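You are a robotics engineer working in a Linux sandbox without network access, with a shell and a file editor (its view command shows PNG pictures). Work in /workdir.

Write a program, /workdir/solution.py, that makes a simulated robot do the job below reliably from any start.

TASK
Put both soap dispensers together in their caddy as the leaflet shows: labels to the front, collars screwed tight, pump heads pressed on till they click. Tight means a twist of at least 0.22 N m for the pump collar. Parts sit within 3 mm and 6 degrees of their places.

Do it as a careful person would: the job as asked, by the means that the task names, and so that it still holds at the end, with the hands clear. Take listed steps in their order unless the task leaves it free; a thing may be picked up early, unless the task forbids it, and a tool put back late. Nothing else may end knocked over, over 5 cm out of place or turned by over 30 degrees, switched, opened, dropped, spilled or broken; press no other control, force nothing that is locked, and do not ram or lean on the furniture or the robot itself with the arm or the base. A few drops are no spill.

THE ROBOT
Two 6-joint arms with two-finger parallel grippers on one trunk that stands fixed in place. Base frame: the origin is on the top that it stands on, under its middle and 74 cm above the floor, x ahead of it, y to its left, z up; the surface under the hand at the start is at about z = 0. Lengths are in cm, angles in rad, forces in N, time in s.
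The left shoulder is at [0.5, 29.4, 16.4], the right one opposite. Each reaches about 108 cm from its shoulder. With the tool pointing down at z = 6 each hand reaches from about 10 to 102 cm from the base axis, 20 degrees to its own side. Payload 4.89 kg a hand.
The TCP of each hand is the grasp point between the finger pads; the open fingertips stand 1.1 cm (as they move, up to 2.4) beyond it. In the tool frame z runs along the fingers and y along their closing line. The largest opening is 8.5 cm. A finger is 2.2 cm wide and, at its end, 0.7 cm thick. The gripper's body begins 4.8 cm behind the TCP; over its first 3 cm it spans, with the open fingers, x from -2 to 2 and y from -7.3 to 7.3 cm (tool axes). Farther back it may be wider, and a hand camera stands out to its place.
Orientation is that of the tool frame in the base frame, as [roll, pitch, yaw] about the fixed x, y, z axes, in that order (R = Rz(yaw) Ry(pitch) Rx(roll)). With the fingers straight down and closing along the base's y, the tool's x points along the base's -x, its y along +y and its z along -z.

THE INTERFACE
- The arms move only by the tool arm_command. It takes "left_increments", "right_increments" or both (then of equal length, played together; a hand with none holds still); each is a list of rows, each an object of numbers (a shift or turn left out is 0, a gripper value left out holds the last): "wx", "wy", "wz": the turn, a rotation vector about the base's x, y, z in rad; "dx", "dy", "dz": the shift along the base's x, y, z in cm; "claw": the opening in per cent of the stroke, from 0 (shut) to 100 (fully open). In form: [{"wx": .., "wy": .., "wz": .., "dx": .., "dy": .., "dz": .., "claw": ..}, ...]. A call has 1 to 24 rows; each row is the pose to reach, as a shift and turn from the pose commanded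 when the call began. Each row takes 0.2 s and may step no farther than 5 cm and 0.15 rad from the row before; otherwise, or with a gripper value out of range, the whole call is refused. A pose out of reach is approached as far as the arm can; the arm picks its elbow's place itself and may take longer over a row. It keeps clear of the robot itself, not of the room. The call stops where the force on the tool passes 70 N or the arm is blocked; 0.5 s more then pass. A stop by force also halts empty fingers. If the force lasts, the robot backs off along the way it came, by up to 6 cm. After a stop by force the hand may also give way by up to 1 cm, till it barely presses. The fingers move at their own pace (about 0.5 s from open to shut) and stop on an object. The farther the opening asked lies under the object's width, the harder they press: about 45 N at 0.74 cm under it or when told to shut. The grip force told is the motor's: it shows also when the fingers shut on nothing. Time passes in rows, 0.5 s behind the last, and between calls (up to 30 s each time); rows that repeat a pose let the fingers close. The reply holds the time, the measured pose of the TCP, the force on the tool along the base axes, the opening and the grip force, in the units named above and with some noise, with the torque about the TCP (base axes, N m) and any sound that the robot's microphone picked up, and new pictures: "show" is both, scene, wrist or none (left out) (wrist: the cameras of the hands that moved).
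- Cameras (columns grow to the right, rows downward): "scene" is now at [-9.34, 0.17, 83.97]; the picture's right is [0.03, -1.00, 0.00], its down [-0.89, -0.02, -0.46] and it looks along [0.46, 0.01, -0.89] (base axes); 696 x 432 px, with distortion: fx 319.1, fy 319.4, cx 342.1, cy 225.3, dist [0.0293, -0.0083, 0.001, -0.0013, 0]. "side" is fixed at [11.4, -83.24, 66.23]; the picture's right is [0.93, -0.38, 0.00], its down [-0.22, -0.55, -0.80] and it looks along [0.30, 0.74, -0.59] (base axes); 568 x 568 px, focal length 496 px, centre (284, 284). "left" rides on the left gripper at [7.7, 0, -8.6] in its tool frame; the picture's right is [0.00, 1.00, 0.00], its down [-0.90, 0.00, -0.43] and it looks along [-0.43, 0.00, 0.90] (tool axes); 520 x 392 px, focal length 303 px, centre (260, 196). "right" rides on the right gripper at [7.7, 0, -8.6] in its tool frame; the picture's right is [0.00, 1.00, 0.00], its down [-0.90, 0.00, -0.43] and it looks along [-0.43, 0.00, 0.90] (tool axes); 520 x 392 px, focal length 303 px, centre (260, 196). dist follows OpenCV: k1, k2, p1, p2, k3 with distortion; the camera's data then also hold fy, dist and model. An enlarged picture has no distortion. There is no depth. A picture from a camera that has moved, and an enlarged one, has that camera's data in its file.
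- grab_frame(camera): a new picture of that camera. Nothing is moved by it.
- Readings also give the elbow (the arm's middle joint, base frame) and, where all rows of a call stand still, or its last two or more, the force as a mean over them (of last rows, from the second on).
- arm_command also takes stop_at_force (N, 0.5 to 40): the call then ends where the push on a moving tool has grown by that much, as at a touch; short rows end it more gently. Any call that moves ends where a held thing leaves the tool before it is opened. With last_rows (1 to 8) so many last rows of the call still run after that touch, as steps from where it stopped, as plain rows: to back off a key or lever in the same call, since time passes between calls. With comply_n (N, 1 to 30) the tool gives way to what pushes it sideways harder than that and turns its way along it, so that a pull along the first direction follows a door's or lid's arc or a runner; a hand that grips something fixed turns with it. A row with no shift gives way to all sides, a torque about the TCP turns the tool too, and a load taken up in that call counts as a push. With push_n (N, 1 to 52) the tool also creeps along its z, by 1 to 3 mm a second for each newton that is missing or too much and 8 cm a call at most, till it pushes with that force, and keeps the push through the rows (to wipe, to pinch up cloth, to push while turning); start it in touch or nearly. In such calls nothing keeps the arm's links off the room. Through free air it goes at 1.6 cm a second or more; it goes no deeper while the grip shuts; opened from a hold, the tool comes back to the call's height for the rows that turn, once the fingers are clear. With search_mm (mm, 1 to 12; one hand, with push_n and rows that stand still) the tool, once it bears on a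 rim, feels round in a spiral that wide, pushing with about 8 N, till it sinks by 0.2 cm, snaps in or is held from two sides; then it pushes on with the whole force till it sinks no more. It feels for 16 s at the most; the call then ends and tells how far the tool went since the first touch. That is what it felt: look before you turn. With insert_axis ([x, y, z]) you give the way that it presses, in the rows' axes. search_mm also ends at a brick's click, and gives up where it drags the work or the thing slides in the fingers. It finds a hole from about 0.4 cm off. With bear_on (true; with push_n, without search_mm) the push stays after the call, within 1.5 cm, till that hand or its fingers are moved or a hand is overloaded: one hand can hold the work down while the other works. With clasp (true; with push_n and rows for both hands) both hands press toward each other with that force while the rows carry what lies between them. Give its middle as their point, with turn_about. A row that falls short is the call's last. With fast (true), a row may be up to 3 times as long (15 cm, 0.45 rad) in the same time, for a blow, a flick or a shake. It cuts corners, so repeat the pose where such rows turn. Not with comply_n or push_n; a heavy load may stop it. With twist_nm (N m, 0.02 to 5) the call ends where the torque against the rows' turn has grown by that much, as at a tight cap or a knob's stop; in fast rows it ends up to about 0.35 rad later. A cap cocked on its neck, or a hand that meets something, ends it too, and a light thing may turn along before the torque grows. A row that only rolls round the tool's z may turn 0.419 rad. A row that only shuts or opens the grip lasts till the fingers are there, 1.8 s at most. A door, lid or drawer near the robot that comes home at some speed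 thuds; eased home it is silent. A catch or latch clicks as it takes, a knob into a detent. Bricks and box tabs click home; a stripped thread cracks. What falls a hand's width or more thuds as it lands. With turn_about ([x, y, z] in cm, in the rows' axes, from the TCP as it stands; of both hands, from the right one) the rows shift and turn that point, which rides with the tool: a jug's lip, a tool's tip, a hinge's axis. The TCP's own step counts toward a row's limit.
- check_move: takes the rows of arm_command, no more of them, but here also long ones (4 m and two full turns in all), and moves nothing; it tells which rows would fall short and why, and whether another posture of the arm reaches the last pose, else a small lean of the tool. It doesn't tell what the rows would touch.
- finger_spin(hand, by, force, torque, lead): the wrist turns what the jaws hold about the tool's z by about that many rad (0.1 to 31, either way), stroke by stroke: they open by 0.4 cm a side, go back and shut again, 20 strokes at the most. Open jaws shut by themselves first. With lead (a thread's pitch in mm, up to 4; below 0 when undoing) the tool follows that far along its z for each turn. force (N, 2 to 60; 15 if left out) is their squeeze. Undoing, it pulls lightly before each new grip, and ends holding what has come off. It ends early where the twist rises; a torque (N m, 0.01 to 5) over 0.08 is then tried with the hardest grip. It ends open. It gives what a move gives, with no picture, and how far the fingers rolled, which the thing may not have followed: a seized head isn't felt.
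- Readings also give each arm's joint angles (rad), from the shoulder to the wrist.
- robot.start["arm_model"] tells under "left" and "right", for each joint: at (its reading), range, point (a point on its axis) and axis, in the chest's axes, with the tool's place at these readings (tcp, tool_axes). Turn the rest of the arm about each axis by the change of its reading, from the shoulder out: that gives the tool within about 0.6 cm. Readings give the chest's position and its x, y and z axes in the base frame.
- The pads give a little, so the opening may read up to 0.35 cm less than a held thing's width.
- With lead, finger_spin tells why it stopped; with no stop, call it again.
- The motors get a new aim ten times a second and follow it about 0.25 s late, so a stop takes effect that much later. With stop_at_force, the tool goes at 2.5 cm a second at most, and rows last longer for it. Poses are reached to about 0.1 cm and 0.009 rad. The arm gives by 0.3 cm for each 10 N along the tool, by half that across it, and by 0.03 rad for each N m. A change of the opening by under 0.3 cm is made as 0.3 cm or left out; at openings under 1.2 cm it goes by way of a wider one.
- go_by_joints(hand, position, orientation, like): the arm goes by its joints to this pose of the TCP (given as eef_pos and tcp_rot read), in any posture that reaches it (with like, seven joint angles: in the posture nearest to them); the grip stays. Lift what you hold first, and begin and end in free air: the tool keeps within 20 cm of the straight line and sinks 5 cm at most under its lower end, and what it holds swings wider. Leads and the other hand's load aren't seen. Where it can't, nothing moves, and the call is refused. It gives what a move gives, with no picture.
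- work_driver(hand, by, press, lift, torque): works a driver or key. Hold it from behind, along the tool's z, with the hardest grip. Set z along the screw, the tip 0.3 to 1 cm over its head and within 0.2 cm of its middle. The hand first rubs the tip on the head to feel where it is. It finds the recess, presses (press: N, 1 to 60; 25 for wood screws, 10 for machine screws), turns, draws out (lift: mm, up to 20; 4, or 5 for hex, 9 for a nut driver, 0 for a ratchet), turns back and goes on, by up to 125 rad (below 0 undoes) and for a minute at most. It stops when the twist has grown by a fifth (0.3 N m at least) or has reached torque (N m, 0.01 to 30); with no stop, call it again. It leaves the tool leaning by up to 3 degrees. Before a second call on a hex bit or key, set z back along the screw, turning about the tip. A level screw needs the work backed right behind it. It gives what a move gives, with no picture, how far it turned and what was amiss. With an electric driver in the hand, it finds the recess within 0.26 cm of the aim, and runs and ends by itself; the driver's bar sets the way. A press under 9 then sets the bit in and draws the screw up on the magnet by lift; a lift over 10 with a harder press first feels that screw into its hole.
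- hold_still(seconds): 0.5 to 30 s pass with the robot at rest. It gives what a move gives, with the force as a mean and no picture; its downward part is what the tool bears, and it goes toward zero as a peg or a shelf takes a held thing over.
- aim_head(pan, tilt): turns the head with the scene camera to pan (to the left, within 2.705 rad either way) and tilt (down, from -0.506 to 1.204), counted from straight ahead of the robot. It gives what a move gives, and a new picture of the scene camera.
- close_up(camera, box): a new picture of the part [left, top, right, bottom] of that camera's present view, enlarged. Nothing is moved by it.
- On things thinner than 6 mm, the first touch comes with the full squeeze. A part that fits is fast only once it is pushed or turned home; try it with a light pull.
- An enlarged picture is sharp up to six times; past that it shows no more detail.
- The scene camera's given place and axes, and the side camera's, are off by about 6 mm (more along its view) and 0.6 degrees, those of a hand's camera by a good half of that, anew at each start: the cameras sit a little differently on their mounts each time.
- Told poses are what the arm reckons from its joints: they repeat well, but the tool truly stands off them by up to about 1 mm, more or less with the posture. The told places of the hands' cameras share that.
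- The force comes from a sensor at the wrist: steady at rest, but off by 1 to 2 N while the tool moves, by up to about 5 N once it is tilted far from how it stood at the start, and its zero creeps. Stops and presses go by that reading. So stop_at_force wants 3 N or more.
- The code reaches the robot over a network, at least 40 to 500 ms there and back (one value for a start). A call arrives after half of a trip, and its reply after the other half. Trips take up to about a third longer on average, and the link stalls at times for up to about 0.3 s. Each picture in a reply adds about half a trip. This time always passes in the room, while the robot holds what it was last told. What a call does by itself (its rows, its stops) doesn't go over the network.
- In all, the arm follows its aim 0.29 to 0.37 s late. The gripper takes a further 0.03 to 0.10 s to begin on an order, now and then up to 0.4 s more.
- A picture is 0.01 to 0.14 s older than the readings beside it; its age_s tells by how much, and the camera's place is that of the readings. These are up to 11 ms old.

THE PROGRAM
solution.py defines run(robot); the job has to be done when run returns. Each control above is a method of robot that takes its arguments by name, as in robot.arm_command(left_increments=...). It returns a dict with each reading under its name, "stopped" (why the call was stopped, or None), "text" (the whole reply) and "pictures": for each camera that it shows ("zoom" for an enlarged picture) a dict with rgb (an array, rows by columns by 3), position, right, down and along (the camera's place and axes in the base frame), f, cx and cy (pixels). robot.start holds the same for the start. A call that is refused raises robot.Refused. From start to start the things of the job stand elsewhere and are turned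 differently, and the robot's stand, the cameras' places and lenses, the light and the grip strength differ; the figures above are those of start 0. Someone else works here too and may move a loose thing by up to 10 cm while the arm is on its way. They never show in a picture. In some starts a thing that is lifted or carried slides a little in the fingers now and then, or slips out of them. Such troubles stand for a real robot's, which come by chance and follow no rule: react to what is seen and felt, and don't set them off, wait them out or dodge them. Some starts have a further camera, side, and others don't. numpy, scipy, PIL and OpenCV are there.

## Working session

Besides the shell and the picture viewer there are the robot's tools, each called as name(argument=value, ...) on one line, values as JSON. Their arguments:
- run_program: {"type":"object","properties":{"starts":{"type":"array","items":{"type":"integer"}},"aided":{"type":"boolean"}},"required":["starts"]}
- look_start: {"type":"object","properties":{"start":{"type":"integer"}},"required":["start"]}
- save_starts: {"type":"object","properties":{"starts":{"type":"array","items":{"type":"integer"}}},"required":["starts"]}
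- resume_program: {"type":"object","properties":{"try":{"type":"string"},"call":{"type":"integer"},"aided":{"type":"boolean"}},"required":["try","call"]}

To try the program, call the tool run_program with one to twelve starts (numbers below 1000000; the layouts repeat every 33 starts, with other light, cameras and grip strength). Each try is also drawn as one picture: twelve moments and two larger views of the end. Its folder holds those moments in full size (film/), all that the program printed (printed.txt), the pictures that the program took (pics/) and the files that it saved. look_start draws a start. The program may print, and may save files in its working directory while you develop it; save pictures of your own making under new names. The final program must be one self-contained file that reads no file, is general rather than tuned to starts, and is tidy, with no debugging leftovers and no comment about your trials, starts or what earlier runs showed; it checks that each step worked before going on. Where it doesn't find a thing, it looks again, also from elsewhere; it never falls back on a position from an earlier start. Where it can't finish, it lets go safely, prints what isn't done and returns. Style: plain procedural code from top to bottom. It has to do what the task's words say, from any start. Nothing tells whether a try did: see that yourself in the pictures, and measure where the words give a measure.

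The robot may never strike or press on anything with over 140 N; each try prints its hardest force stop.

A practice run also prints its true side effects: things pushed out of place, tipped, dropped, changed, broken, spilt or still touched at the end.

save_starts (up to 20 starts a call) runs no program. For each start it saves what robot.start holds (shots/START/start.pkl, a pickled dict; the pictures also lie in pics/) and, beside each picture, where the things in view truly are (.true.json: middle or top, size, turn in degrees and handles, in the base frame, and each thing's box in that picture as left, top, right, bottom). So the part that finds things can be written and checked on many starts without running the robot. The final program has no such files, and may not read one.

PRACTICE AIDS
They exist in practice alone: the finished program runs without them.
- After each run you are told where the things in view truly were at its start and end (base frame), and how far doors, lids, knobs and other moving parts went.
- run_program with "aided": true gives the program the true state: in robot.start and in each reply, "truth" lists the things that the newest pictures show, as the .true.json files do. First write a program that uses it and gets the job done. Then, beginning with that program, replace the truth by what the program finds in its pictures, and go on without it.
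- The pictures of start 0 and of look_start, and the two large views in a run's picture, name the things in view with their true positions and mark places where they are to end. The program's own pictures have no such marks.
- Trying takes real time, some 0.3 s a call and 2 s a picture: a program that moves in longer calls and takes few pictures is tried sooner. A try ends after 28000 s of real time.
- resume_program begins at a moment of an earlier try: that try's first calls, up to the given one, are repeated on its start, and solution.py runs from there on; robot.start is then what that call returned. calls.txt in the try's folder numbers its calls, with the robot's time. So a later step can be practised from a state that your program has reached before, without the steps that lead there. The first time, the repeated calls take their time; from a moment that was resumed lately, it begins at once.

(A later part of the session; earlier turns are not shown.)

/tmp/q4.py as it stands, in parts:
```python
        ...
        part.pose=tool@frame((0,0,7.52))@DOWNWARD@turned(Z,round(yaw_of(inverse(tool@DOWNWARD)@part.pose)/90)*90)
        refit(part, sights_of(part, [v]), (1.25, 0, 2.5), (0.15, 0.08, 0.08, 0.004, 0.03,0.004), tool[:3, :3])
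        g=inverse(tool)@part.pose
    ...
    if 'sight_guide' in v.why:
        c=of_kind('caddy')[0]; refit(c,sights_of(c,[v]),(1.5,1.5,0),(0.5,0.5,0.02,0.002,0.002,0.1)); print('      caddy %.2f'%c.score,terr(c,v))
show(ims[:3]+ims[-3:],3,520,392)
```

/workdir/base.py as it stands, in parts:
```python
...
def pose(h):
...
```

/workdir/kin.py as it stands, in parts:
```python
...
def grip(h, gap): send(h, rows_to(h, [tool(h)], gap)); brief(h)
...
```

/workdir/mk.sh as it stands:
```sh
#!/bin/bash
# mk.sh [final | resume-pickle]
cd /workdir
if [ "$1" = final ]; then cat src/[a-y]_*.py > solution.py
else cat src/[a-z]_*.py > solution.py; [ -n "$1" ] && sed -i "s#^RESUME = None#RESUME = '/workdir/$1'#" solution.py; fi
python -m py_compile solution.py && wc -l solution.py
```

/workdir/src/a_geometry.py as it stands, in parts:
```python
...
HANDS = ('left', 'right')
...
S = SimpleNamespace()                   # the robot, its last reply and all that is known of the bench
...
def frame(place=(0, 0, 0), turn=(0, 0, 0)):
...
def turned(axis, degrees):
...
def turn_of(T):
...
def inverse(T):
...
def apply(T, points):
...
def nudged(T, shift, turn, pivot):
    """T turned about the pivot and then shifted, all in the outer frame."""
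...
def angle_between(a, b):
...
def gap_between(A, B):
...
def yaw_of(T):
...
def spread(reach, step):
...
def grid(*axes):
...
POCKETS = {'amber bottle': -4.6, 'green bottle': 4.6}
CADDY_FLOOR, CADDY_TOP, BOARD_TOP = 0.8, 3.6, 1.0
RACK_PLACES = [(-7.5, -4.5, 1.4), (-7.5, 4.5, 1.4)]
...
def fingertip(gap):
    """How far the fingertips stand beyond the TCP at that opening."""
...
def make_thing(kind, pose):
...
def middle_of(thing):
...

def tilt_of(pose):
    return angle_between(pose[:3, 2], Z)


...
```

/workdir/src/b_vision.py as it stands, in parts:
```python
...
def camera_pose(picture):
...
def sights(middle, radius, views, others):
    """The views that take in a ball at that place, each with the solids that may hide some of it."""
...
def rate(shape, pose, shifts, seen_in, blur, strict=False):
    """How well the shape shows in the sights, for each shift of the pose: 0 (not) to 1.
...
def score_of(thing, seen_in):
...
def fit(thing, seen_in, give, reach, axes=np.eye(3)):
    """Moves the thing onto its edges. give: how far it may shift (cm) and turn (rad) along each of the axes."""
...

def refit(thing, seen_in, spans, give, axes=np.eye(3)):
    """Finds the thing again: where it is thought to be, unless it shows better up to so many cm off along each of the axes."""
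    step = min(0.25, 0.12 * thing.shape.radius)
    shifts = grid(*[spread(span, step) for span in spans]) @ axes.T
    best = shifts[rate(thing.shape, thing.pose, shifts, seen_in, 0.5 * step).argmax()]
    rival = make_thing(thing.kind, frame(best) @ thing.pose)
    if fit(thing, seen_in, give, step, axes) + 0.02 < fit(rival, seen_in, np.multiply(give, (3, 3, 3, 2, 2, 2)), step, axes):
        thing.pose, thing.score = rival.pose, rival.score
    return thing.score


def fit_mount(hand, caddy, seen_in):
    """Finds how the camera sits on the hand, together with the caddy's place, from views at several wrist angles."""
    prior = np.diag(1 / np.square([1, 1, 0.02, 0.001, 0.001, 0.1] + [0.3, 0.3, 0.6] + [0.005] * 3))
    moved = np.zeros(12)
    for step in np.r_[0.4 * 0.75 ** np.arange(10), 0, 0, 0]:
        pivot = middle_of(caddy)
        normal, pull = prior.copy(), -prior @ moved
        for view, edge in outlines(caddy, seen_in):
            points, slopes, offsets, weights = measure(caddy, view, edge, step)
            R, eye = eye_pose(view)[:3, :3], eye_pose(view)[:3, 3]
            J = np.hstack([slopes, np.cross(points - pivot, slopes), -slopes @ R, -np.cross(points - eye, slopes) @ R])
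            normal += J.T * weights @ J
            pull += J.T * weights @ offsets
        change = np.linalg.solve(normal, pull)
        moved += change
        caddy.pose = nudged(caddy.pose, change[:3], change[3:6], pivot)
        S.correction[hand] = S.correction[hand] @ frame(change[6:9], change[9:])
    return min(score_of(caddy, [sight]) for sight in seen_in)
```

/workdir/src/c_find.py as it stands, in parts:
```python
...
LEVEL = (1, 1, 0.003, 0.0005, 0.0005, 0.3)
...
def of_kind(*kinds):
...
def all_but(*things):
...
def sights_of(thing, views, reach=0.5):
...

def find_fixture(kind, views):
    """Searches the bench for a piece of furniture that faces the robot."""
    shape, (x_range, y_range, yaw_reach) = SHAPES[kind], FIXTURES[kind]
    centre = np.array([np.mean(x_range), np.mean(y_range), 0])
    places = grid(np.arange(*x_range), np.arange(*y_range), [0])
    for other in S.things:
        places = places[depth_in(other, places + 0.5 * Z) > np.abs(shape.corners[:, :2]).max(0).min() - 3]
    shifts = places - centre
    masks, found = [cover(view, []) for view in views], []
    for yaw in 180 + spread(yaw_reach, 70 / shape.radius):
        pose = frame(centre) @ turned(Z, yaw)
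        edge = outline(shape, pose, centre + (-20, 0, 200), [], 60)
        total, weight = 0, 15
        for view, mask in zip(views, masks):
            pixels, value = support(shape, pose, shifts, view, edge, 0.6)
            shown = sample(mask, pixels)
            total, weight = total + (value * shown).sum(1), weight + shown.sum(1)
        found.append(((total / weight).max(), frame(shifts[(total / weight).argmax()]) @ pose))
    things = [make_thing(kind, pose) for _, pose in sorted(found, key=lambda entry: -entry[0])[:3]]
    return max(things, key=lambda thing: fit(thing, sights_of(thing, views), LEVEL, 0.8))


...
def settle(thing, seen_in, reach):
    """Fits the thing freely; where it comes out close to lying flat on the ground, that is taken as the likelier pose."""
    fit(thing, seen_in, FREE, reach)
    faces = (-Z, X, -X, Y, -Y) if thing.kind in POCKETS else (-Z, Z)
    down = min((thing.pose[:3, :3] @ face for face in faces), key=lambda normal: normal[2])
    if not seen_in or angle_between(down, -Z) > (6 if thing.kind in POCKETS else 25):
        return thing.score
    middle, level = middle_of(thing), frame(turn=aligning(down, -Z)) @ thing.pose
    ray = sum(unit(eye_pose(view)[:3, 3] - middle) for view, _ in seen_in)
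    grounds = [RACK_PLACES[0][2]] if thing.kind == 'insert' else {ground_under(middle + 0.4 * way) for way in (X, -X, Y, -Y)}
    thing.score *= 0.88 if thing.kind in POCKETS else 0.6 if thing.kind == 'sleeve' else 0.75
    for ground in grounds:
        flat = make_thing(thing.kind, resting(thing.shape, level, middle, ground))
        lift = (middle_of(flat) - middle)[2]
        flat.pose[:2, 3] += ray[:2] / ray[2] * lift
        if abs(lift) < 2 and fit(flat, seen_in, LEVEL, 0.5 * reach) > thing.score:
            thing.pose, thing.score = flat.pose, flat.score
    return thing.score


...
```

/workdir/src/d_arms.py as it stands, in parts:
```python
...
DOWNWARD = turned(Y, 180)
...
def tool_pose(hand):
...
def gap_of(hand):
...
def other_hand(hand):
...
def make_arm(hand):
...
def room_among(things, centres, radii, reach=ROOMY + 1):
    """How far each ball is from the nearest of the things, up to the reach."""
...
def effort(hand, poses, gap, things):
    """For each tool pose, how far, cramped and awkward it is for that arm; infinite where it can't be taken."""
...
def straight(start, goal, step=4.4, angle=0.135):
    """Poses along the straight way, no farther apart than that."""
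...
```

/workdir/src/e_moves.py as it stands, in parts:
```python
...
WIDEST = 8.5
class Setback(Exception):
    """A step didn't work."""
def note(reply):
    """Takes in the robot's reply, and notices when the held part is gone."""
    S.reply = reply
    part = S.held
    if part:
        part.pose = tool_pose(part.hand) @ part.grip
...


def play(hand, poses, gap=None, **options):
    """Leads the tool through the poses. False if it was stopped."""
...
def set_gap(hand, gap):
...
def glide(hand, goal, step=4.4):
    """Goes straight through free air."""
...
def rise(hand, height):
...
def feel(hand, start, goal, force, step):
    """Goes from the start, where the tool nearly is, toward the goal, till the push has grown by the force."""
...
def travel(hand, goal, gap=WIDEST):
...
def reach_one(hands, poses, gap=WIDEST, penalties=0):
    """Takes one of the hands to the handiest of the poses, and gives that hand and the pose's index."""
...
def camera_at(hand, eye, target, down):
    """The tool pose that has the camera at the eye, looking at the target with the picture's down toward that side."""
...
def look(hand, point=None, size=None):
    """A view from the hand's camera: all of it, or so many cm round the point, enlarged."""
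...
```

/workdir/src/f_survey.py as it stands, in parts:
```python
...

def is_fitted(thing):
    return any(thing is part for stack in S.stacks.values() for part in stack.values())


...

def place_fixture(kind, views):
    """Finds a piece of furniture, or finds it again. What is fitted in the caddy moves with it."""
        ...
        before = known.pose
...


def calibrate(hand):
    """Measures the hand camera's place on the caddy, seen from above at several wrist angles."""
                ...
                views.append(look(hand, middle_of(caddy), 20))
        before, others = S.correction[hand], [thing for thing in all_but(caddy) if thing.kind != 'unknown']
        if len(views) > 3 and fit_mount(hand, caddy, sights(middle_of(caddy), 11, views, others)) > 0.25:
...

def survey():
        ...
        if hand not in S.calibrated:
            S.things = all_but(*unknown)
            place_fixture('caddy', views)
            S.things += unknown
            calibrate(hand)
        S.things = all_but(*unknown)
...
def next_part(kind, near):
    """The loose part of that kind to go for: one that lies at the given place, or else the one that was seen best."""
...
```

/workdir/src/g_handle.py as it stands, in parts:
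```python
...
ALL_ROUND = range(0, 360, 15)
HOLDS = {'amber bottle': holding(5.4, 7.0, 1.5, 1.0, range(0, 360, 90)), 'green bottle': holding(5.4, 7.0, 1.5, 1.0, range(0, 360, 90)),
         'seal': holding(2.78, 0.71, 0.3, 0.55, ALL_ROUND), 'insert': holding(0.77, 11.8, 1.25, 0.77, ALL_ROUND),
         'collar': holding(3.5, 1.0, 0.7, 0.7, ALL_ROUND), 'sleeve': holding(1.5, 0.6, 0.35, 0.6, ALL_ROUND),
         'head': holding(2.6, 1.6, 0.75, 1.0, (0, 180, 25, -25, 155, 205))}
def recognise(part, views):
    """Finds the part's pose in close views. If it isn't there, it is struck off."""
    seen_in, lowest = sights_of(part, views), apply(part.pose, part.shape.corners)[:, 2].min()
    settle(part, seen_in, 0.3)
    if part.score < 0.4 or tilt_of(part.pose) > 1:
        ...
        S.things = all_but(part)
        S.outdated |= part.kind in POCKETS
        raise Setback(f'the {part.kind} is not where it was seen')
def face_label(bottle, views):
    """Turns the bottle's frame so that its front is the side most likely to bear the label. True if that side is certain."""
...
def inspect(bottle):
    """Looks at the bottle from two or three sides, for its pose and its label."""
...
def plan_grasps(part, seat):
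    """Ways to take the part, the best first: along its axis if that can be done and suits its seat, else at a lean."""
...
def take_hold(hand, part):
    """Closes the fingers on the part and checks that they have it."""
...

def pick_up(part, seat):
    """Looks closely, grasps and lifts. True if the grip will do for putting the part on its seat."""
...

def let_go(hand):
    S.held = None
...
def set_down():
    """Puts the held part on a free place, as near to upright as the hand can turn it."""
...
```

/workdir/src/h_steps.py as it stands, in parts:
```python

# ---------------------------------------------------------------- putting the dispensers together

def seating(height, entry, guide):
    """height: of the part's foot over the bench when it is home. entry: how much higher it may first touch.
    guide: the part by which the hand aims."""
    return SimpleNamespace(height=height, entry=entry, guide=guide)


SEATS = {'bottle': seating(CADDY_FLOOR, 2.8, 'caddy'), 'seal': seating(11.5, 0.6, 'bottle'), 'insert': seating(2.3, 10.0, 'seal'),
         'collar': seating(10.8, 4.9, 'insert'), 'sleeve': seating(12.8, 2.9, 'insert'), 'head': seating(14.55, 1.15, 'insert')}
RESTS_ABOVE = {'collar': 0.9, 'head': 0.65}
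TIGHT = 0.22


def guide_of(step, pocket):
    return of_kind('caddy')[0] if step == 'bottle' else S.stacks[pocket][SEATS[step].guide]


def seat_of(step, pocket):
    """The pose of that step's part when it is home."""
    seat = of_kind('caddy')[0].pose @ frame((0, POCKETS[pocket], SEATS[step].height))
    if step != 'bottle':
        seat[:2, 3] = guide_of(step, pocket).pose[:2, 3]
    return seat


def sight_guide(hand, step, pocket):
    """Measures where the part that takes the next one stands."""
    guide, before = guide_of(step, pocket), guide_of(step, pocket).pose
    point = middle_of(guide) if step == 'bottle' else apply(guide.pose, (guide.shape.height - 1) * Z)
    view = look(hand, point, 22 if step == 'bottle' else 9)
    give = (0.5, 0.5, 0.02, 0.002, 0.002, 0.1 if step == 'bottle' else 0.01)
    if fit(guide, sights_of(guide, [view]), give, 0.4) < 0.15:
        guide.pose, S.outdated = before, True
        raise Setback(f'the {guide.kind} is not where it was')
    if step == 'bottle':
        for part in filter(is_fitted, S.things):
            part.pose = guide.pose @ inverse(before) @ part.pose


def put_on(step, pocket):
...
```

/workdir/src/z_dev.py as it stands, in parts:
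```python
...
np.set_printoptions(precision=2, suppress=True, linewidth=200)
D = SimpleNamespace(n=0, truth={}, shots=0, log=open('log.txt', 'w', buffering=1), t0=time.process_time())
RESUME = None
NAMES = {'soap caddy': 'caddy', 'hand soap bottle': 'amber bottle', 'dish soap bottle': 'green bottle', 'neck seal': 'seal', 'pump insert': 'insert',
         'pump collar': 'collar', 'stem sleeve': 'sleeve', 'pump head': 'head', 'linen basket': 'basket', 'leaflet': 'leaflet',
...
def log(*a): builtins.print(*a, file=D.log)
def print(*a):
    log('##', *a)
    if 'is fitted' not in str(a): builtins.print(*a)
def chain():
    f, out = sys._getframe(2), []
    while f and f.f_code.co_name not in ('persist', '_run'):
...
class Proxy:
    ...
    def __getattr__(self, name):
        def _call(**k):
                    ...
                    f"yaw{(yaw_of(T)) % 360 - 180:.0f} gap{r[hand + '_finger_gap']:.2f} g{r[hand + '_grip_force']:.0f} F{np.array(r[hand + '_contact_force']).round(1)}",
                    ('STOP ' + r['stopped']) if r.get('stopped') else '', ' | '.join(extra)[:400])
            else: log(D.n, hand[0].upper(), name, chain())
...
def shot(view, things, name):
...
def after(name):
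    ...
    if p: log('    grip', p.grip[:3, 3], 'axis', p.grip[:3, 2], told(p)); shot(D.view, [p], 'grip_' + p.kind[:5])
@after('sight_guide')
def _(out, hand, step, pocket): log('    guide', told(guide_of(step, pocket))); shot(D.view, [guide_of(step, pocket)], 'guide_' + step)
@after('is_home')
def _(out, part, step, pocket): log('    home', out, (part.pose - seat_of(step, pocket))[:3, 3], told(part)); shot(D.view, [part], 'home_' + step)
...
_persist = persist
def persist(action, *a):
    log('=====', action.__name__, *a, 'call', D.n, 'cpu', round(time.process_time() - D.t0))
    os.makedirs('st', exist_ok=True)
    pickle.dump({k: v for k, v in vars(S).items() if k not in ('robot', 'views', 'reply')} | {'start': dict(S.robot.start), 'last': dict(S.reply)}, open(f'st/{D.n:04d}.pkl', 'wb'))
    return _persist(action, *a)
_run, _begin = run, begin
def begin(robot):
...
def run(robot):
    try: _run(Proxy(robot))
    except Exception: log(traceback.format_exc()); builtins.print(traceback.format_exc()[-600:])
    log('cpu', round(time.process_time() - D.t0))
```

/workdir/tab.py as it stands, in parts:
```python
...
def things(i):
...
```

View /workdir/v/a.png

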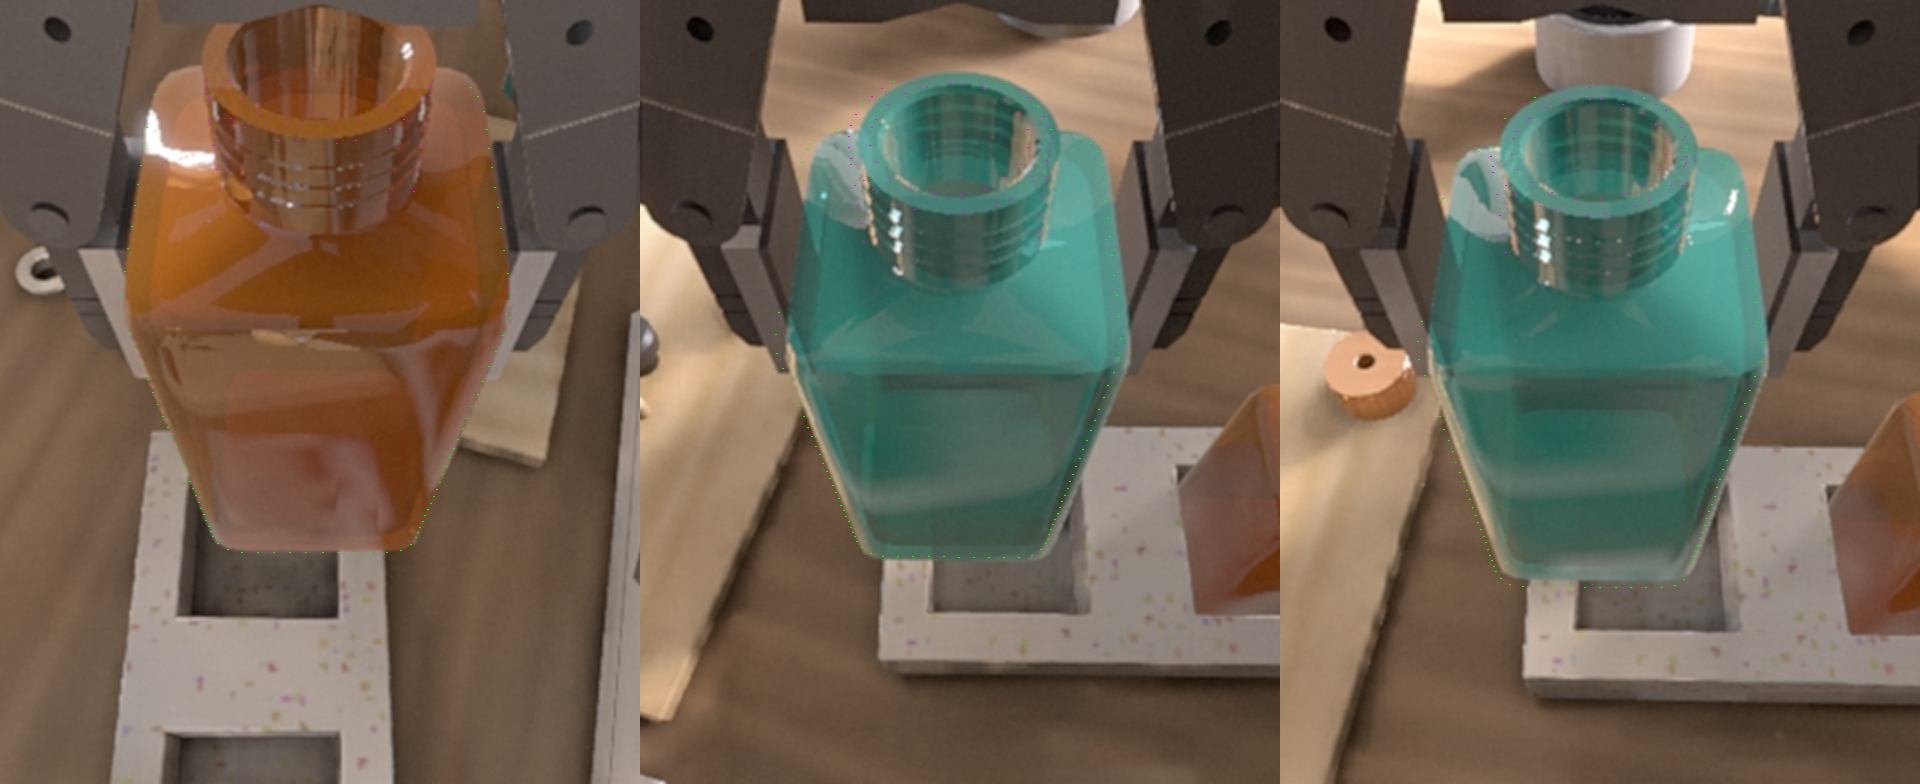

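```bash
cd /workdir && python - <<'E'
p='src/b_vision.py'; s=open(p).read()
a=s.index('def refit('); b=s.index('def fit_mount(')
s=s[:a]+'''def refit(thing, seen_in, spans, give, axes=np.eye(3)):
    """Finds the thing again: where it is thought to be, unless it shows better up to so many cm off along each of the axes."""
    step = min(0.25, 0.12 * thing.shape.radius)
    shifts = grid(*[spread(span, step) for span in spans]) @ axes.T
    shifted = frame(shifts[rate(thing.shape, thing.pose, shifts, seen_in, 0.5 * step).argmax()]) @ thing.pose
    fit(thing, seen_in, give, step, axes)
    for looseness in (1.5, 10):
        rival = make_thing(thing.kind, shifted)
        if fit(rival, seen_in, np.multiply(give, looseness), step, axes) > thing.score + 0.04:
            thing.pose, thing.score = rival.pose, rival.score
    return thing.score


'''+s[b:]
open(p,'w').write(s)
E
sed -i 's/(0.15, 0.08, 0.08, 0.004, 0.03,0.004)/(0.04,0.05,0.05,0.001,0.004,0.001)/; s/(0.5,0.5,0.02,0.002,0.002,0.1)/(0.3,0.3,0.003,0.0002,0.0002,0.03)/' /tmp/q4.py; OPENBLAS_NUM_THREADS=1 python /tmp/q4.py | paste - - | cut -c1-150
```

```text
0051 0.45 [0.05 0.05 7.56] [ 0.004 -0.    -1.   ] tilt 0.2 err[0.01 0.04 0.05] tt0 0.11s	      caddy 0.50 err[-0.08  0.02 -0.  ] tt0
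0075 0.47 [-0.21  0.04  8.97] [ 0.002  0.    -1.   ] tilt 0.0 err[-0.19  0.09 -0.15] tt1 0.10s	      caddy 0.47 err[-0.05  0.01 -0.  ] tt0
0083 0.44 [-0.27  0.03  8.93] [ 0.003 -0.    -1.   ] tilt 0.4 err[-0.37 -0.01 -0.13] tt1 0.11s	      caddy 0.46 err[-0.11 -0.   -0.01] tt0
0091 0.40 [0.02 0.03 8.72] [-0.002  0.    -1.   ] tilt 3.2 err[-0.2   0.14  0.04] tt1 0.08s	      caddy 0.44 err[-0.02  0.01 -0.01] tt0
0112 0.39 [0.02 0.03 8.71] [-0.002  0.    -1.   ] tilt 3.6 err[-0.12  0.08  0.02] tt1 0.10s	      caddy 0.47 err[-0.02 -0.   -0.01] tt0
0120 0.43 [-0.03  0.03  8.58] [-0.007  0.    -1.   ] tilt 3.1 err[-0.21  0.12  0.14] tt0 0.10s	      caddy 0.49 err[-0.07  0.04 -0.01] tt0
0128 0.25 [ 0.01 -0.01  9.28] [ 0.001  0.    -1.   ] tilt 5.5 err[-0.25  0.09 -0.56] tt0 0.08s	      caddy 0.47 err[-0.06  0.05 -0.02] tt0
0136 0.43 [0.06 0.03 8.66] [-0.037  0.001 -0.999] tilt 2.9 err[-0.29  0.05  0.04] tt1 0.08s	      caddy 0.46 err[-0.12  0.04 -0.02] tt0
0144 0.38 [0.06 0.04 8.52] [-0.004  0.    -1.   ] tilt 5.6 err[-0.12  0.11  0.1 ] tt0 0.09s	      caddy 0.50 err[-0.02  0.05 -0.02] tt0
0152 0.42 [0.37 0.01 9.07] [-0.036  0.004 -0.999] tilt 4.0 err[-0.16  0.06  0.16] tt1 0.08s	      caddy 0.45 err[-0.12  0.02 -0.02] tt0
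0160 0.45 [ 0.23 -0.01  9.28] [-0.061  0.005 -0.998] tilt 2.3 err[-0.41  0.04 -0.12] tt0 0.09s	      caddy 0.45 err[-0.06  0.11 -0.03] tt0
0168 0.42 [0.28 0.01 9.  ] [-0.024  0.005 -1.   ] tilt 3.3 err[-0.11  0.13  0.15] tt2 0.08s	      caddy 0.42 err[-0.09  0.04 -0.03] tt0
0176 0.42 [-0.07 -0.    9.22] [-0.023  0.005 -1.   ] tilt 3.1 err[-0.41  0.09 -0.07] tt1 0.10s	      caddy 0.45 err[-0.02  0.02 -0.03] tt0
0184 0.39 [-0.46  0.06  9.32] [-0.001 -0.    -1.   ] tilt 3.8 err[-0.57 -0.03 -0.13] tt0 0.09s	      caddy 0.44 err[-0.09  0.08 -0.03] tt0
0192 0.37 [-0.46  0.05  9.3 ] [ 0.001 -0.    -1.   ] tilt 3.9 err[-0.55  0.08 -0.17] tt1 0.08s	      caddy 0.44 err[-0.11  0.03 -0.03] tt0
0200 0.39 [-0.25  0.03  9.2 ] [-0.002  0.    -1.   ] tilt 2.3 err[-0.4   0.1  -0.07] tt1 0.11s	      caddy 0.44 err[-0.08  0.07 -0.03] tt0
0208 0.44 [ 0.07 -0.    9.12] [-0.031  0.005 -1.   ] tilt 1.8 err[-0.28  0.04 -0.06] tt1 0.12s	      caddy 0.48 err[-0.04  0.02 -0.03] tt0
0216 0.36 [-0.5   0.07  9.27] [-0.003  0.    -1.   ] tilt 3.9 err[-0.67 -0.03 -0.22] tt0 0.11s	      caddy 0.46 err[-0.04  0.02 -0.03] tt0
0224 0.41 [ 0.01 -0.02  9.07] [-0.025  0.006 -1.   ] tilt 1.9 err[-0.23  0.07 -0.05] tt1 0.11s	      caddy 0.44 err[-0.11  0.   -0.03] tt0
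0232 0.40 [-0.06 -0.01  9.01] [-0.021  0.008 -1.   ] tilt 1.8 err[-0.25  0.1  -0.09] tt0 0.09s	      caddy 0.45 err[-0.04  0.02 -0.03] tt0
0240 0.40 [-0.02 -0.02  8.99] [-0.029  0.008 -1.   ] tilt 1.9 err[-0.36  0.11 -0.08] tt0 0.08s	      caddy 0.44 err[-0.05  0.06 -0.03] tt0
0248 0.34 [-0.53  0.07  9.04] [-0.001  0.    -1.   ] tilt 4.3 err[-0.68 -0.01 -0.07] tt1 0.10s	      caddy 0.42 err[-0.11  0.02 -0.03] tt0
0256 0.42 [-0.21  0.05  9.59] [-0.002  0.    -1.   ] tilt 3.2 err[-0.28  0.07 -0.05] tt1 0.08s	      caddy 0.43 err[-0.03  0.07 -0.04] tt0
0260 0.35 [-0.47  0.05  9.32] [-0.002  0.    -1.   ] tilt 1.1 err[-0.55  0.04 -0.04] tt5 0.07s	
```

```bash
cd /workdir && grep -rh "heard" runs/012_start1/*.txt runs/012_start1/printed.txt | head -3 | cut -c1-300; grep -rh -i "rolled" runs/0*/printed.txt runs/0*/log.txt 2>/dev/null | head -4 | cut -c1-500
```

```text
   | ['heard: snap']
   | ['heard: snap']
   | ['stops so far: 1', 'fingers rolled: 3.316', 'strokes: 2', 'stopped: the grip shut on nothing']
   | ['stops so far: 1', 'fingers rolled: 19.024', 'strokes: 7']
```

```bash
cd /workdir && python - <<'E'
p='src/c_find.py'; s=open(p).read()
s=s.replace("""    if not seen_in or angle_between(down, -Z) > (6 if thing.kind in POCKETS else 25):
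        return thing.score""","""    if not seen_in or lowest_of(thing) > 5 or angle_between(down, -Z) > (6 if thing.kind in POCKETS else 25):
        return thing.score""")
s=s.replace("grounds = [RACK_PLACES[0][2]] if thing.kind == 'insert'","grounds = (RACK_PLACES[0][2], 2.3) if thing.kind == 'insert'")
open(p,'w').write(s)
p='src/a_geometry.py'; s=open(p).read()
s=s.replace("""def tilt_of(pose):""","""def lowest_of(thing):
    return apply(thing.pose, thing.shape.corners)[:, 2].min()


def tilt_of(pose):""")
open(p,'w').write(s)

p='src/b_vision.py'; s=open(p).read()
a=s.index('def refit('); b=s.index('def fit_mount(')
s=s[:a]+'''def refit(thing, seen_in, spans, give, axes=np.eye(3)):
    """Looks for the fitted thing up to so many cm off along each of the axes, and moves it if it shows clearly better there."""
    step = min(0.25, 0.12 * thing.shape.radius)
    shifts = grid(*[spread(span, step) for span in spans]) @ axes.T
    rival = make_thing(thing.kind, frame(shifts[rate(thing.shape, thing.pose, shifts, seen_in, 0.5 * step).argmax()]) @ thing.pose)
    if fit(rival, seen_in, give, step, axes) > thing.score + 0.04:
        thing.pose, thing.score = rival.pose, rival.score
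    return thing.score


'''+s[b:]
open(p,'w').write(s)

p='src/e_moves.py'; s=open(p).read()
s=s.replace("""    S.reply = reply
    part = S.held""","""    S.reply = reply
    S.clicked |= 'heard: snap' in reply['text']
    part = S.held""")
open(p,'w').write(s)

p='src/f_survey.py'; s=open(p).read()
a=s.index('def place_fixture('); b=s.index('def calibrate(')
s=s[:a]+'''def fitted_parts():
    return [part for stack in S.stacks.values() for part in stack.values()]


def move_caddy(pose):
    """What is fitted in the caddy moves with it."""
    caddy = of_kind('caddy')[0]
    for part in fitted_parts():
        part.pose = pose @ inverse(caddy.pose) @ part.pose
    caddy.pose = pose


def place_fixture(kind, views):
    """Finds a piece of furniture, or finds it again. True if it shows."""
    known = next(iter(of_kind(kind)), None)
    others, found = all_but(known), []
    if known:
        found.append(make_thing(kind, known.pose))
        seen_in = sights(middle_of(known), known.shape.radius + 1.5, views, others)
        fit(found[0], seen_in, LEVEL, 0.2)
        refit(found[0], seen_in, (1.5, 1.5, 0), LEVEL)
    if not known or found[0].score < 0.25:
        found.append(find_fixture(kind, views, [thing for thing in others if thing.kind != 'unknown' and not is_fitted(thing)]))
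    best = max(found, key=lambda thing: thing.score)
    if not known and (best.score > 0.2 or kind == 'basket'):
        S.things.append(best)
    elif best.score > 0.2:
        if kind == 'caddy':
            move_caddy(best.pose)
        known.pose = best.pose
    return best.score > 0.2


'''+s[b:]
s=s.replace("""def is_fitted(thing):
    return any(thing is part for stack in S.stacks.values() for part in stack.values())
""","""def is_fitted(thing):
    return any(thing is part for part in fitted_parts())
""")
s=s.replace("""            S.things = all_but(*unknown)
            place_fixture('caddy', views)
            S.things += unknown
            calibrate(hand)""","""            place_fixture('caddy', views)
            calibrate(hand)""")
s=s.replace("""    others, found = all_but(known), []""","""    others, found = all_but(known, *of_kind('unknown')), []""")
s=s.replace("[thing for thing in others if thing.kind != 'unknown' and not is_fitted(thing)]","[thing for thing in others if not is_fitted(thing)]")
s=s.replace("before, others = S.correction[hand], [thing for thing in all_but(caddy) if thing.kind != 'unknown']","before, others = S.correction[hand], all_but(caddy, *of_kind('unknown'))")
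open(p,'w').write(s)

p='src/c_find.py'; s=open(p).read()
s=s.replace("def find_fixture(kind, views):","def find_fixture(kind, views, others):")
s=s.replace("""    for other in S.things:
        places = places[depth_in""","""    for other in others:
        places = places[depth_in""")
s=s.replace("return max(things, key=lambda thing: fit(thing, sights_of(thing, views), LEVEL, 0.8))","return max(things, key=lambda thing: fit(thing, sights(middle_of(thing), shape.radius, views, others), LEVEL, 0.8))")
open(p,'w').write(s)

p='src/g_handle.py'; s=open(p).read()
s=s.replace("""    seen_in, lowest = sights_of(part, views), apply(part.pose, part.shape.corners)[:, 2].min()
    settle(part, seen_in, 0.3)""","""    lowest, believed = lowest_of(part), part.score > 0.25
    settle(part, sights_of(part, views), 0.3)""")
s=s.replace("S.outdated |= part.kind in POCKETS","S.outdated |= believed")
a=s.index('def pick_up('); b=s.index('def let_go(')
s=s[:a]+'''def grasp(part, seat):
    """Looks closely and takes hold of the part. True if the grip will do for putting it on its seat."""
    views = inspect(part) if part.kind in POCKETS else []
    for count in range(4):
        plans = plan_grasps(part, seat)
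        plan, here = plans[0], tool_pose(plans[0].hand)
        if count and gap_between(here, plan.hover) < 3 and np.linalg.norm(turn_of(here @ inverse(plan.hover))) < 0.4:
            break
        plan = next((plan for plan in plans[:8] if travel(plan.hand, plan.hover, plan.gap)), None)
        if plan is None:
            raise Setback(f'no clear way to the {part.kind} was found')
        views.append(look(plan.hand, middle_of(part), 2 * part.shape.radius + 3.5))
        if part.kind in POCKETS and score_of(part, sights_of(part, views[-1:])) < 0.15:
            views = views[-1:]
        recognise(part, views)
        if part.kind in POCKETS:
            face_label(part, views)
    else:
        raise Setback(f'the pose of the {part.kind} stays unclear')
    hand = plan.hand
    part.tried.append(plan.tool)
    play(hand, straight(tool_pose(hand), plan.hover) + straight(plan.tool, plan.hover, 9)[:0], plan.gap)
    feel(hand, plan.hover, plan.tool, 8, 0.5)
    if gap_between(tool_pose(hand), plan.tool) > 0.25:
        raise Setback(f'the fingers met something on their way to the {part.kind}')
    take_hold(hand, part)
    part.tried = []
    return plan.direct or part.kind == 'insert'


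def check_grip():
    """Looks at the held part: it may have slid or turned between the pads."""
    part, hand = S.held, S.held.hand
    view = look(hand, middle_of(part), 2 * part.shape.radius + 3)
    tool, slide = view.fingers.pose, min(2.5, part.shape.radius)
    give = np.array([0.02 if part.kind in POCKETS else 0.08, 0.05, 0.05, 0.001, 0.004, 0.03 if part.kind == 'head' else 0.001])
    part.pose = tool @ part.grip
    seen_in = sights_of(part, [view], slide)
    fit(part, seen_in, give, 0.1, tool[:3, :3])
    refit(part, seen_in, (0, 0, slide), give * (1, 1, 3, 1, 1, 1), tool[:3, :3])
    refit(part, seen_in, (slide / 2, 0, slide), (0.5, 0.05, 0.5, 0.002, 0.1, give[5]), tool[:3, :3])
    part.grip = inverse(tool) @ part.pose
    part.pose = tool_pose(hand) @ part.grip


'''.replace(" + straight(plan.tool, plan.hover, 9)[:0]","")+s[b:]
open(p,'w').write(s)

open('src/h_steps.py','w').write('''

# ---------------------------------------------------------------- putting the dispensers together

def seating(height, entry, rest, guide):
    """height: of the part's foot over the bench when it is home. entry: how much higher it may first touch.
    rest: how much higher it is when the hand has lowered it. guide: the part by which the hand aims."""
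    return SimpleNamespace(height=height, entry=entry, rest=rest, guide=guide)


SEATS = {'bottle': seating(CADDY_FLOOR, 2.8, 0, None), 'seal': seating(11.5, 0.6, 0.15, 'bottle'),
         'insert': seating(2.3, 10.0, 0, 'seal'), 'collar': seating(10.8, 4.9, 0.9, 'insert'),
         'sleeve': seating(12.8, 2.9, 0, 'insert'), 'head': seating(14.55, 1.15, 0.65, 'insert')}
TIGHT = 0.22


def seat_of(step, pocket):
    """The pose of that step's part when it is home."""
    seat = of_kind('caddy')[0].pose @ frame((0, POCKETS[pocket], SEATS[step].height))
    if SEATS[step].guide:
        seat[:2, 3] = S.stacks[pocket][SEATS[step].guide].pose[:2, 3]
    return seat


def seek_caddy(hand):
    """Looks for the caddy from high above the place where it last stood."""
    place = middle_of(of_kind('caddy')[0])
    poses = [camera_at(hand, place + (0, y, 44), place, X) for y in (-9, 9)]
    if not place_fixture('caddy', [look(hand) for pose in poses if travel(hand, pose)]):
        raise Setback('the caddy was not found')


def sight_seat(hand, step, pocket):
    """Measures where the caddy and the part that takes the next one stand. False if they don't show where they were."""
    caddy = of_kind('caddy')[0]
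    seen_in = sights_of(caddy, [look(hand, middle_of(caddy), 22)])
    found = make_thing('caddy', caddy.pose)
    fit(found, seen_in, LEVEL, 0.15)
    if refit(found, seen_in, (1.5, 1.5, 0), LEVEL) < 0.2:
        return False
    move_caddy(found.pose)
    if SEATS[step].guide:
        guide = S.stacks[pocket][SEATS[step].guide]
        seen_in = sights_of(guide, [look(hand, apply(guide.pose, (guide.shape.height - 1) * Z), 9)])
        found, give = make_thing(guide.kind, guide.pose), (0.3, 0.3, 0.01, 0.0005, 0.0005, 0.005)
        fit(found, seen_in, give, 0.1)
        if refit(found, seen_in, (0.5, 0.5, 0), give) < 0.12:
            return False
        guide.pose[:2, 3] = found.pose[:2, 3] + found.pose[:2, 2] * guide.shape.height
    return True


def excess(part, step):
    """How much higher the part is than the hand should be able to lower it."""
    return part.pose[2, 3] - SEATS[step].height - SEATS[step].rest


def put_on(step, pocket):
    """Lowers the held part onto its seat, or onto the thread or catch above it."""
    part, hand, entry = S.held, S.held.hand, SEATS[step].entry
    spins = ALL_ROUND if HOLDS[part.kind].spins is ALL_ROUND else [0]
    for attempt in range(3):
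        goals = np.array([seat_of(step, pocket) @ turned(Z, spin) @ inverse(part.grip) for spin in spins])
        costs = effort(hand, goals, part.gap + 1.2, all_but(part, of_kind('caddy')[0], *S.stacks[pocket].values()))
        hovers = [frame((entry + 7) * Z + 2 * side * goal[:3, 1]) @ goal for goal in goals for side in (1, -1)]
        _, index = reach_one([hand], hovers, part.gap, np.repeat(costs, 2))
        check_grip()
        if not sight_seat(hand, step, pocket):
            seek_caddy(other_hand(hand))
            continue
        goal = seat_of(step, pocket) @ turned(Z, spins[index // 2]) @ inverse(part.grip)
        above = frame((entry + 0.7) * Z) @ goal
        glide(hand, frame(2 * Z) @ above)
        glide(hand, above)
        feel(hand, above, frame((SEATS[step].rest - 0.2) * Z) @ goal, 5, 0.3 if step == 'insert' else 0.15)
        if excess(part, step) > 0.25:
            check_grip()
        if excess(part, step) > 0.25 and attempt:
            play(hand, [tool_pose(hand)] * 2, push_n=9, search_mm=3, insert_axis=[0, 0, -1])
        if excess(part, step) <= 0.25:
            return
        rise(hand, entry + 2 - SEATS[step].rest - excess(part, step))
    raise Setback(f'the {part.kind} does not go onto its seat')


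def tighten(hand, collar, seat):
    """Screws the collar down, then proves the twist with the hardest grip."""
    hold, start = HOLDS['collar'], tool_pose(hand)
    square = frame(np.r_[collar.pose[:2, 3], seat[2, 3] + hold.height - hold.bite + fingertip(hold.width)])
    square = square @ turned(Z, yaw_of(start) + 180) @ DOWNWARD
    upper = frame((collar.pose[2, 3] - seat[2, 3]) * Z) @ square
    S.held = None
    if gap_between(start, upper) > 0.2 or angle_between(start[:3, 2], -Z) > 1.5:
        set_gap(hand, hold.width + 1.2)
        glide(hand, upper)
    for _ in range(3):
        note(S.robot.finger_spin(hand=hand, by=25, force=20, torque=TIGHT + 0.08, lead=3))
        set_gap(hand, hold.width + 1.2)
        glide(hand, frame(0.2 * Z) @ square)
        set_gap(hand, 0)
        gripped = tool_pose(hand)
        if gap_of(hand) < hold.width - 0.4:
            break
        play(hand, [gripped @ turned(Z, 0.7 * k) for k in range(1, 21)], twist_nm=TIGHT + 0.05)
        if 'torque' in (S.reply['stopped'] or ''):
            return
    raise Setback('the collar does not come tight')


def press_home(hand, head, seat):
    """Turns the nozzle to the front and pushes the head onto the stem till it clicks."""
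    facing = nudged(head.pose, 0, Z * turn_of(seat @ inverse(head.pose)), head.pose[:3, 3])
    if angle_between(head.pose[:3, 0], facing[:3, 0]) > 2:
        glide(hand, facing @ inverse(head.grip))
    home = frame((seat[2, 3] - head.pose[2, 3]) * Z) @ tool_pose(hand)
    for force in (22, 32):
        if not S.clicked:
            feel(hand, tool_pose(hand), frame(-0.035 * force * Z) @ home, force, 0.08)
    play(hand, straight(tool_pose(hand), home))
    check_grip()
    if not S.clicked and head.pose[2, 3] > seat[2, 3] + 0.2:
        raise Setback('the head did not click')


def is_home(part, step, pocket):
    """Looks at the part that was just let go, and tells whether it sits where and as it should."""
    hand, seat = S.busy, seat_of(step, pocket)
    if step == 'bottle':
        fronts = [seat @ frame((8, 0, 21)) @ turned(Z, 180 + yaw) @ DOWNWARD for yaw in (0, 30, -30)]
        reach_one([hand], fronts, penalties=np.array([0, 1, 1]))
    part.pose = seat.copy()
    view = look(hand, apply(seat, 12 * Z) if step == 'insert' else middle_of(part), 9 if step == 'insert' else 2 * part.shape.radius + 3)
    seen_in = sights_of(part, [view])
    fit(part, seen_in, (0.3, 0.3, 0.02, 0.002, 0.002, 0.1), 0.15)
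    refit(part, seen_in, (0.7, 0.7, 0.7), (0.2, 0.2, 0.1, 0.03, 0.03, 0.1))
    if step == 'bottle':
        face_label(part, [view])
    askew = np.degrees(np.linalg.norm(turn_of(part.pose @ inverse(seat)))) if step in ('bottle', 'head') else tilt_of(part.pose)
    return part.score > 0.12 and gap_between(part.pose, seat) < 0.5 and askew < (4 if step == 'head' else 7)


def fetch(step, pocket):
    """Gets the step's part into a hand, upright. True if the hand has taken it on the stem, where it was left before."""
    part = S.stacks[pocket].pop(step, None)
    for _ in range(4):
        seat = seat_of(step, pocket)
        part = part or next_part(pocket if step == 'bottle' else step, seat)
        direct = grasp(part, seat)
        if SEATS[step].guide == 'insert' and np.hypot(*(part.pose - seat)[:2, 3]) < 0.5 and excess(part, step) < 0.5:
            return True
        rise(part.hand, 13 if step == 'insert' else 5)
        if direct:
            return False
        set_down()
        part = None
    raise Setback(f'the {step} could not be stood upright')


def install(step, pocket):
    """Fetches the step's part for the bottle in that pocket, fits it and checks it."""
    S.clicked = False
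    if S.held or not fetch(step, pocket):
        put_on(step, pocket)
    part, hand = S.held, S.held.hand
    S.stacks[pocket][step] = part
    if step == 'collar':
        tighten(hand, part, seat_of(step, pocket))
    if step == 'head':
        press_home(hand, part, seat_of(step, pocket))
    let_go(hand)
    rise(hand, 6)
    if not is_home(part, step, pocket):
        raise Setback(f'the {part.kind} does not sit as it should')
    part.pose = frame(np.r_[(part.pose - seat_of(step, pocket))[:2, 3], 0]) @ seat_of(step, pocket)


def back_off():
    """After a setback: the hand lets go unless it carries a part, and draws back if it is down among the things."""
    hand = S.busy
    if (not S.held or is_fitted(S.held)) and gap_of(hand) < WIDEST - 1:
        let_go(hand)
    if room_among(all_but(S.held), tool_pose(hand)[None, :3, 3], 0, 5.0)[0] < 4 or tool_pose(hand)[2, 3] < 8:
        play(hand, straight(tool_pose(hand), tool_pose(hand) @ frame(-6 * Z), 2.5))


def persist(action, *arguments):
    """Tries the action till it works, a few times at most."""
    for attempt in range(8):
        try:
            if attempt:
                back_off()
            action(*arguments)
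            return True
        except (Setback, S.robot.Refused) as setback:
            print(f'{S.reply["clock"]:.0f} s: {setback}')
    return False


def begin(robot):
    S.robot, S.reply, S.held, S.busy, S.clicked = robot, robot.start, None, 'left', False
    S.arms = {hand: make_arm(hand) for hand in HANDS}
    S.mount = {hand: inverse(tool_pose(hand)) @ camera_pose(robot.start['pictures'][hand]) for hand in HANDS}
    S.correction, S.calibrated = {hand: np.eye(4) for hand in HANDS}, set()
    S.things = [make_thing('arm base', frame((*arm.points[0, :2], 0))) for arm in S.arms.values()] + [make_thing('room', np.eye(4))]
    S.stacks = {pocket: {} for pocket in POCKETS}
    S.spares, S.views, S.searches, S.outdated, S.fruitless = [], [], 0, True, False


def run(robot):
    begin(robot)
    jobs = list(itertools.product(SEATS, POCKETS))
    if persist(survey):
        caddy = of_kind('caddy')[0]
        pockets = sorted(POCKETS, key=lambda kind: min([gap_between(bottle.pose, caddy.pose) for bottle in of_kind(kind)] + [99]))
        jobs = list(itertools.product(SEATS, pockets))
        while jobs and persist(install, *jobs[0]):
            print(f'{S.reply["clock"]:.0f} s: the {jobs[0][0]} of the {jobs[0][1]} is fitted')
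            jobs.pop(0)
    if jobs:
        persist(back_off)
    if S.held:
        persist(set_down)
    for hand in (S.busy, other_hand(S.busy)):
        persist(park, hand)
    print('Not done: ' + ', '.join(f'{step} of the {pocket}' for step, pocket in jobs) if jobs else 'Both dispensers are put together.')
''')

p='src/z_dev.py'; s=open(p).read()
a=s.index("@after('sight_guide')"); b=s.index("@after('is_home')")
s=s[:a]+'''@after('sight_seat')
def _(out, hand, step, pocket):
    g = [of_kind('caddy')[0]] + ([S.stacks[pocket][SEATS[step].guide]] if SEATS[step].guide else [])
    log('    seat', out, D.scores[-2:], *map(told, g)); shot(D.view, g, 'seat_' + step)
D.scores = []
@after('refit')
def _(out, *a): D.scores.append(round(float(out), 2))
'''+s[b:]
s=s.replace("""def persist(action, *a):
    log('=====', action.__name__, *a, 'call', D.n, 'cpu', round(time.process_time() - D.t0))""","""def persist(action, *a):
    if RESUME and action is survey and not D.__dict__.get('skipped'):
        D.skipped = True; return True
    if RESUME and action is install and a[0] in S.stacks[a[1]] and not D.__dict__.get('begun'): return True
    D.begun, D.fails = True, 0
    log('=====', action.__name__, *a, 'call', D.n, 'cpu', round(time.process_time() - D.t0), 'real', round(time.time() - D.w0))""")
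s=s.replace("t0=time.process_time())","t0=time.process_time(), w0=time.time(), fails=0)")
s=s.replace("""    if 'is fitted' not in str(a): builtins.print(*a)""","""    if 'is fitted' not in str(a):
        builtins.print(*a); D.fails += 1
        if D.fails >= MAXFAIL or S.reply['clock'] > MAXTIME: raise SystemError('given up')""")
s=s.replace("RESUME = None","RESUME = None\nMAXFAIL, MAXTIME = 4, 1500")
s=s.replace("except Exception: log(traceback.format_exc()); builtins.print(traceback.format_exc()[-600:])","except SystemError: log('GIVEN UP')\n    except Exception: log(traceback.format_exc()); builtins.print(traceback.format_exc()[-200:])")
s=s.replace("('STOP ' + r['stopped']) if r.get('stopped') else ''","('STOP ' + r['stopped'].replace('the force on the tool changed by as much as was asked', 'touch').split('; the commanded')[0]) if r.get('stopped') else ''")
open(p,'w').write(s)
E
./mk.sh; sed -n '/^def survey/,/^def next_part/p' src/f_survey.py
```

```text
1633 solution.py
def survey():
    """Looks over the whole bench and finds the furniture and the loose parts anew."""
    S.things = all_but(*loose(*STOCK), *of_kind('unknown'))
    cautious = not of_kind('leaflet') or (len(of_kind(*POCKETS)) < 2 and not S.fruitless)
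    unknown = [make_thing('unknown', np.eye(4))] * cautious
    views = []
    for hand in HANDS:
        S.things += unknown
        views += overview(hand)
        if hand not in S.calibrated:
            place_fixture('caddy', views)
            calibrate(hand)
        S.things = all_but(*unknown)
    for kind in FIXTURES:
        place_fixture(kind, views)
    S.searches += 1
    if len(S.calibrated) < 2 or not of_kind('leaflet') or not of_kind('pump board'):
        S.fruitless = True
        S.things += unknown
        raise Setback('the caddy, the pump board or the leaflet was not found')
    S.spares, S.views, S.outdated = [], views, False
    for kind, total in STOCK.items():
        count = total - len(of_kind(kind))
        found = [thing for thing in find_parts(kind, views, count) if thing.score > 0.13] if count else []
        S.things += found[:count]
        S.spares += found[count:count + 2]


def next_part(kind, near):
```

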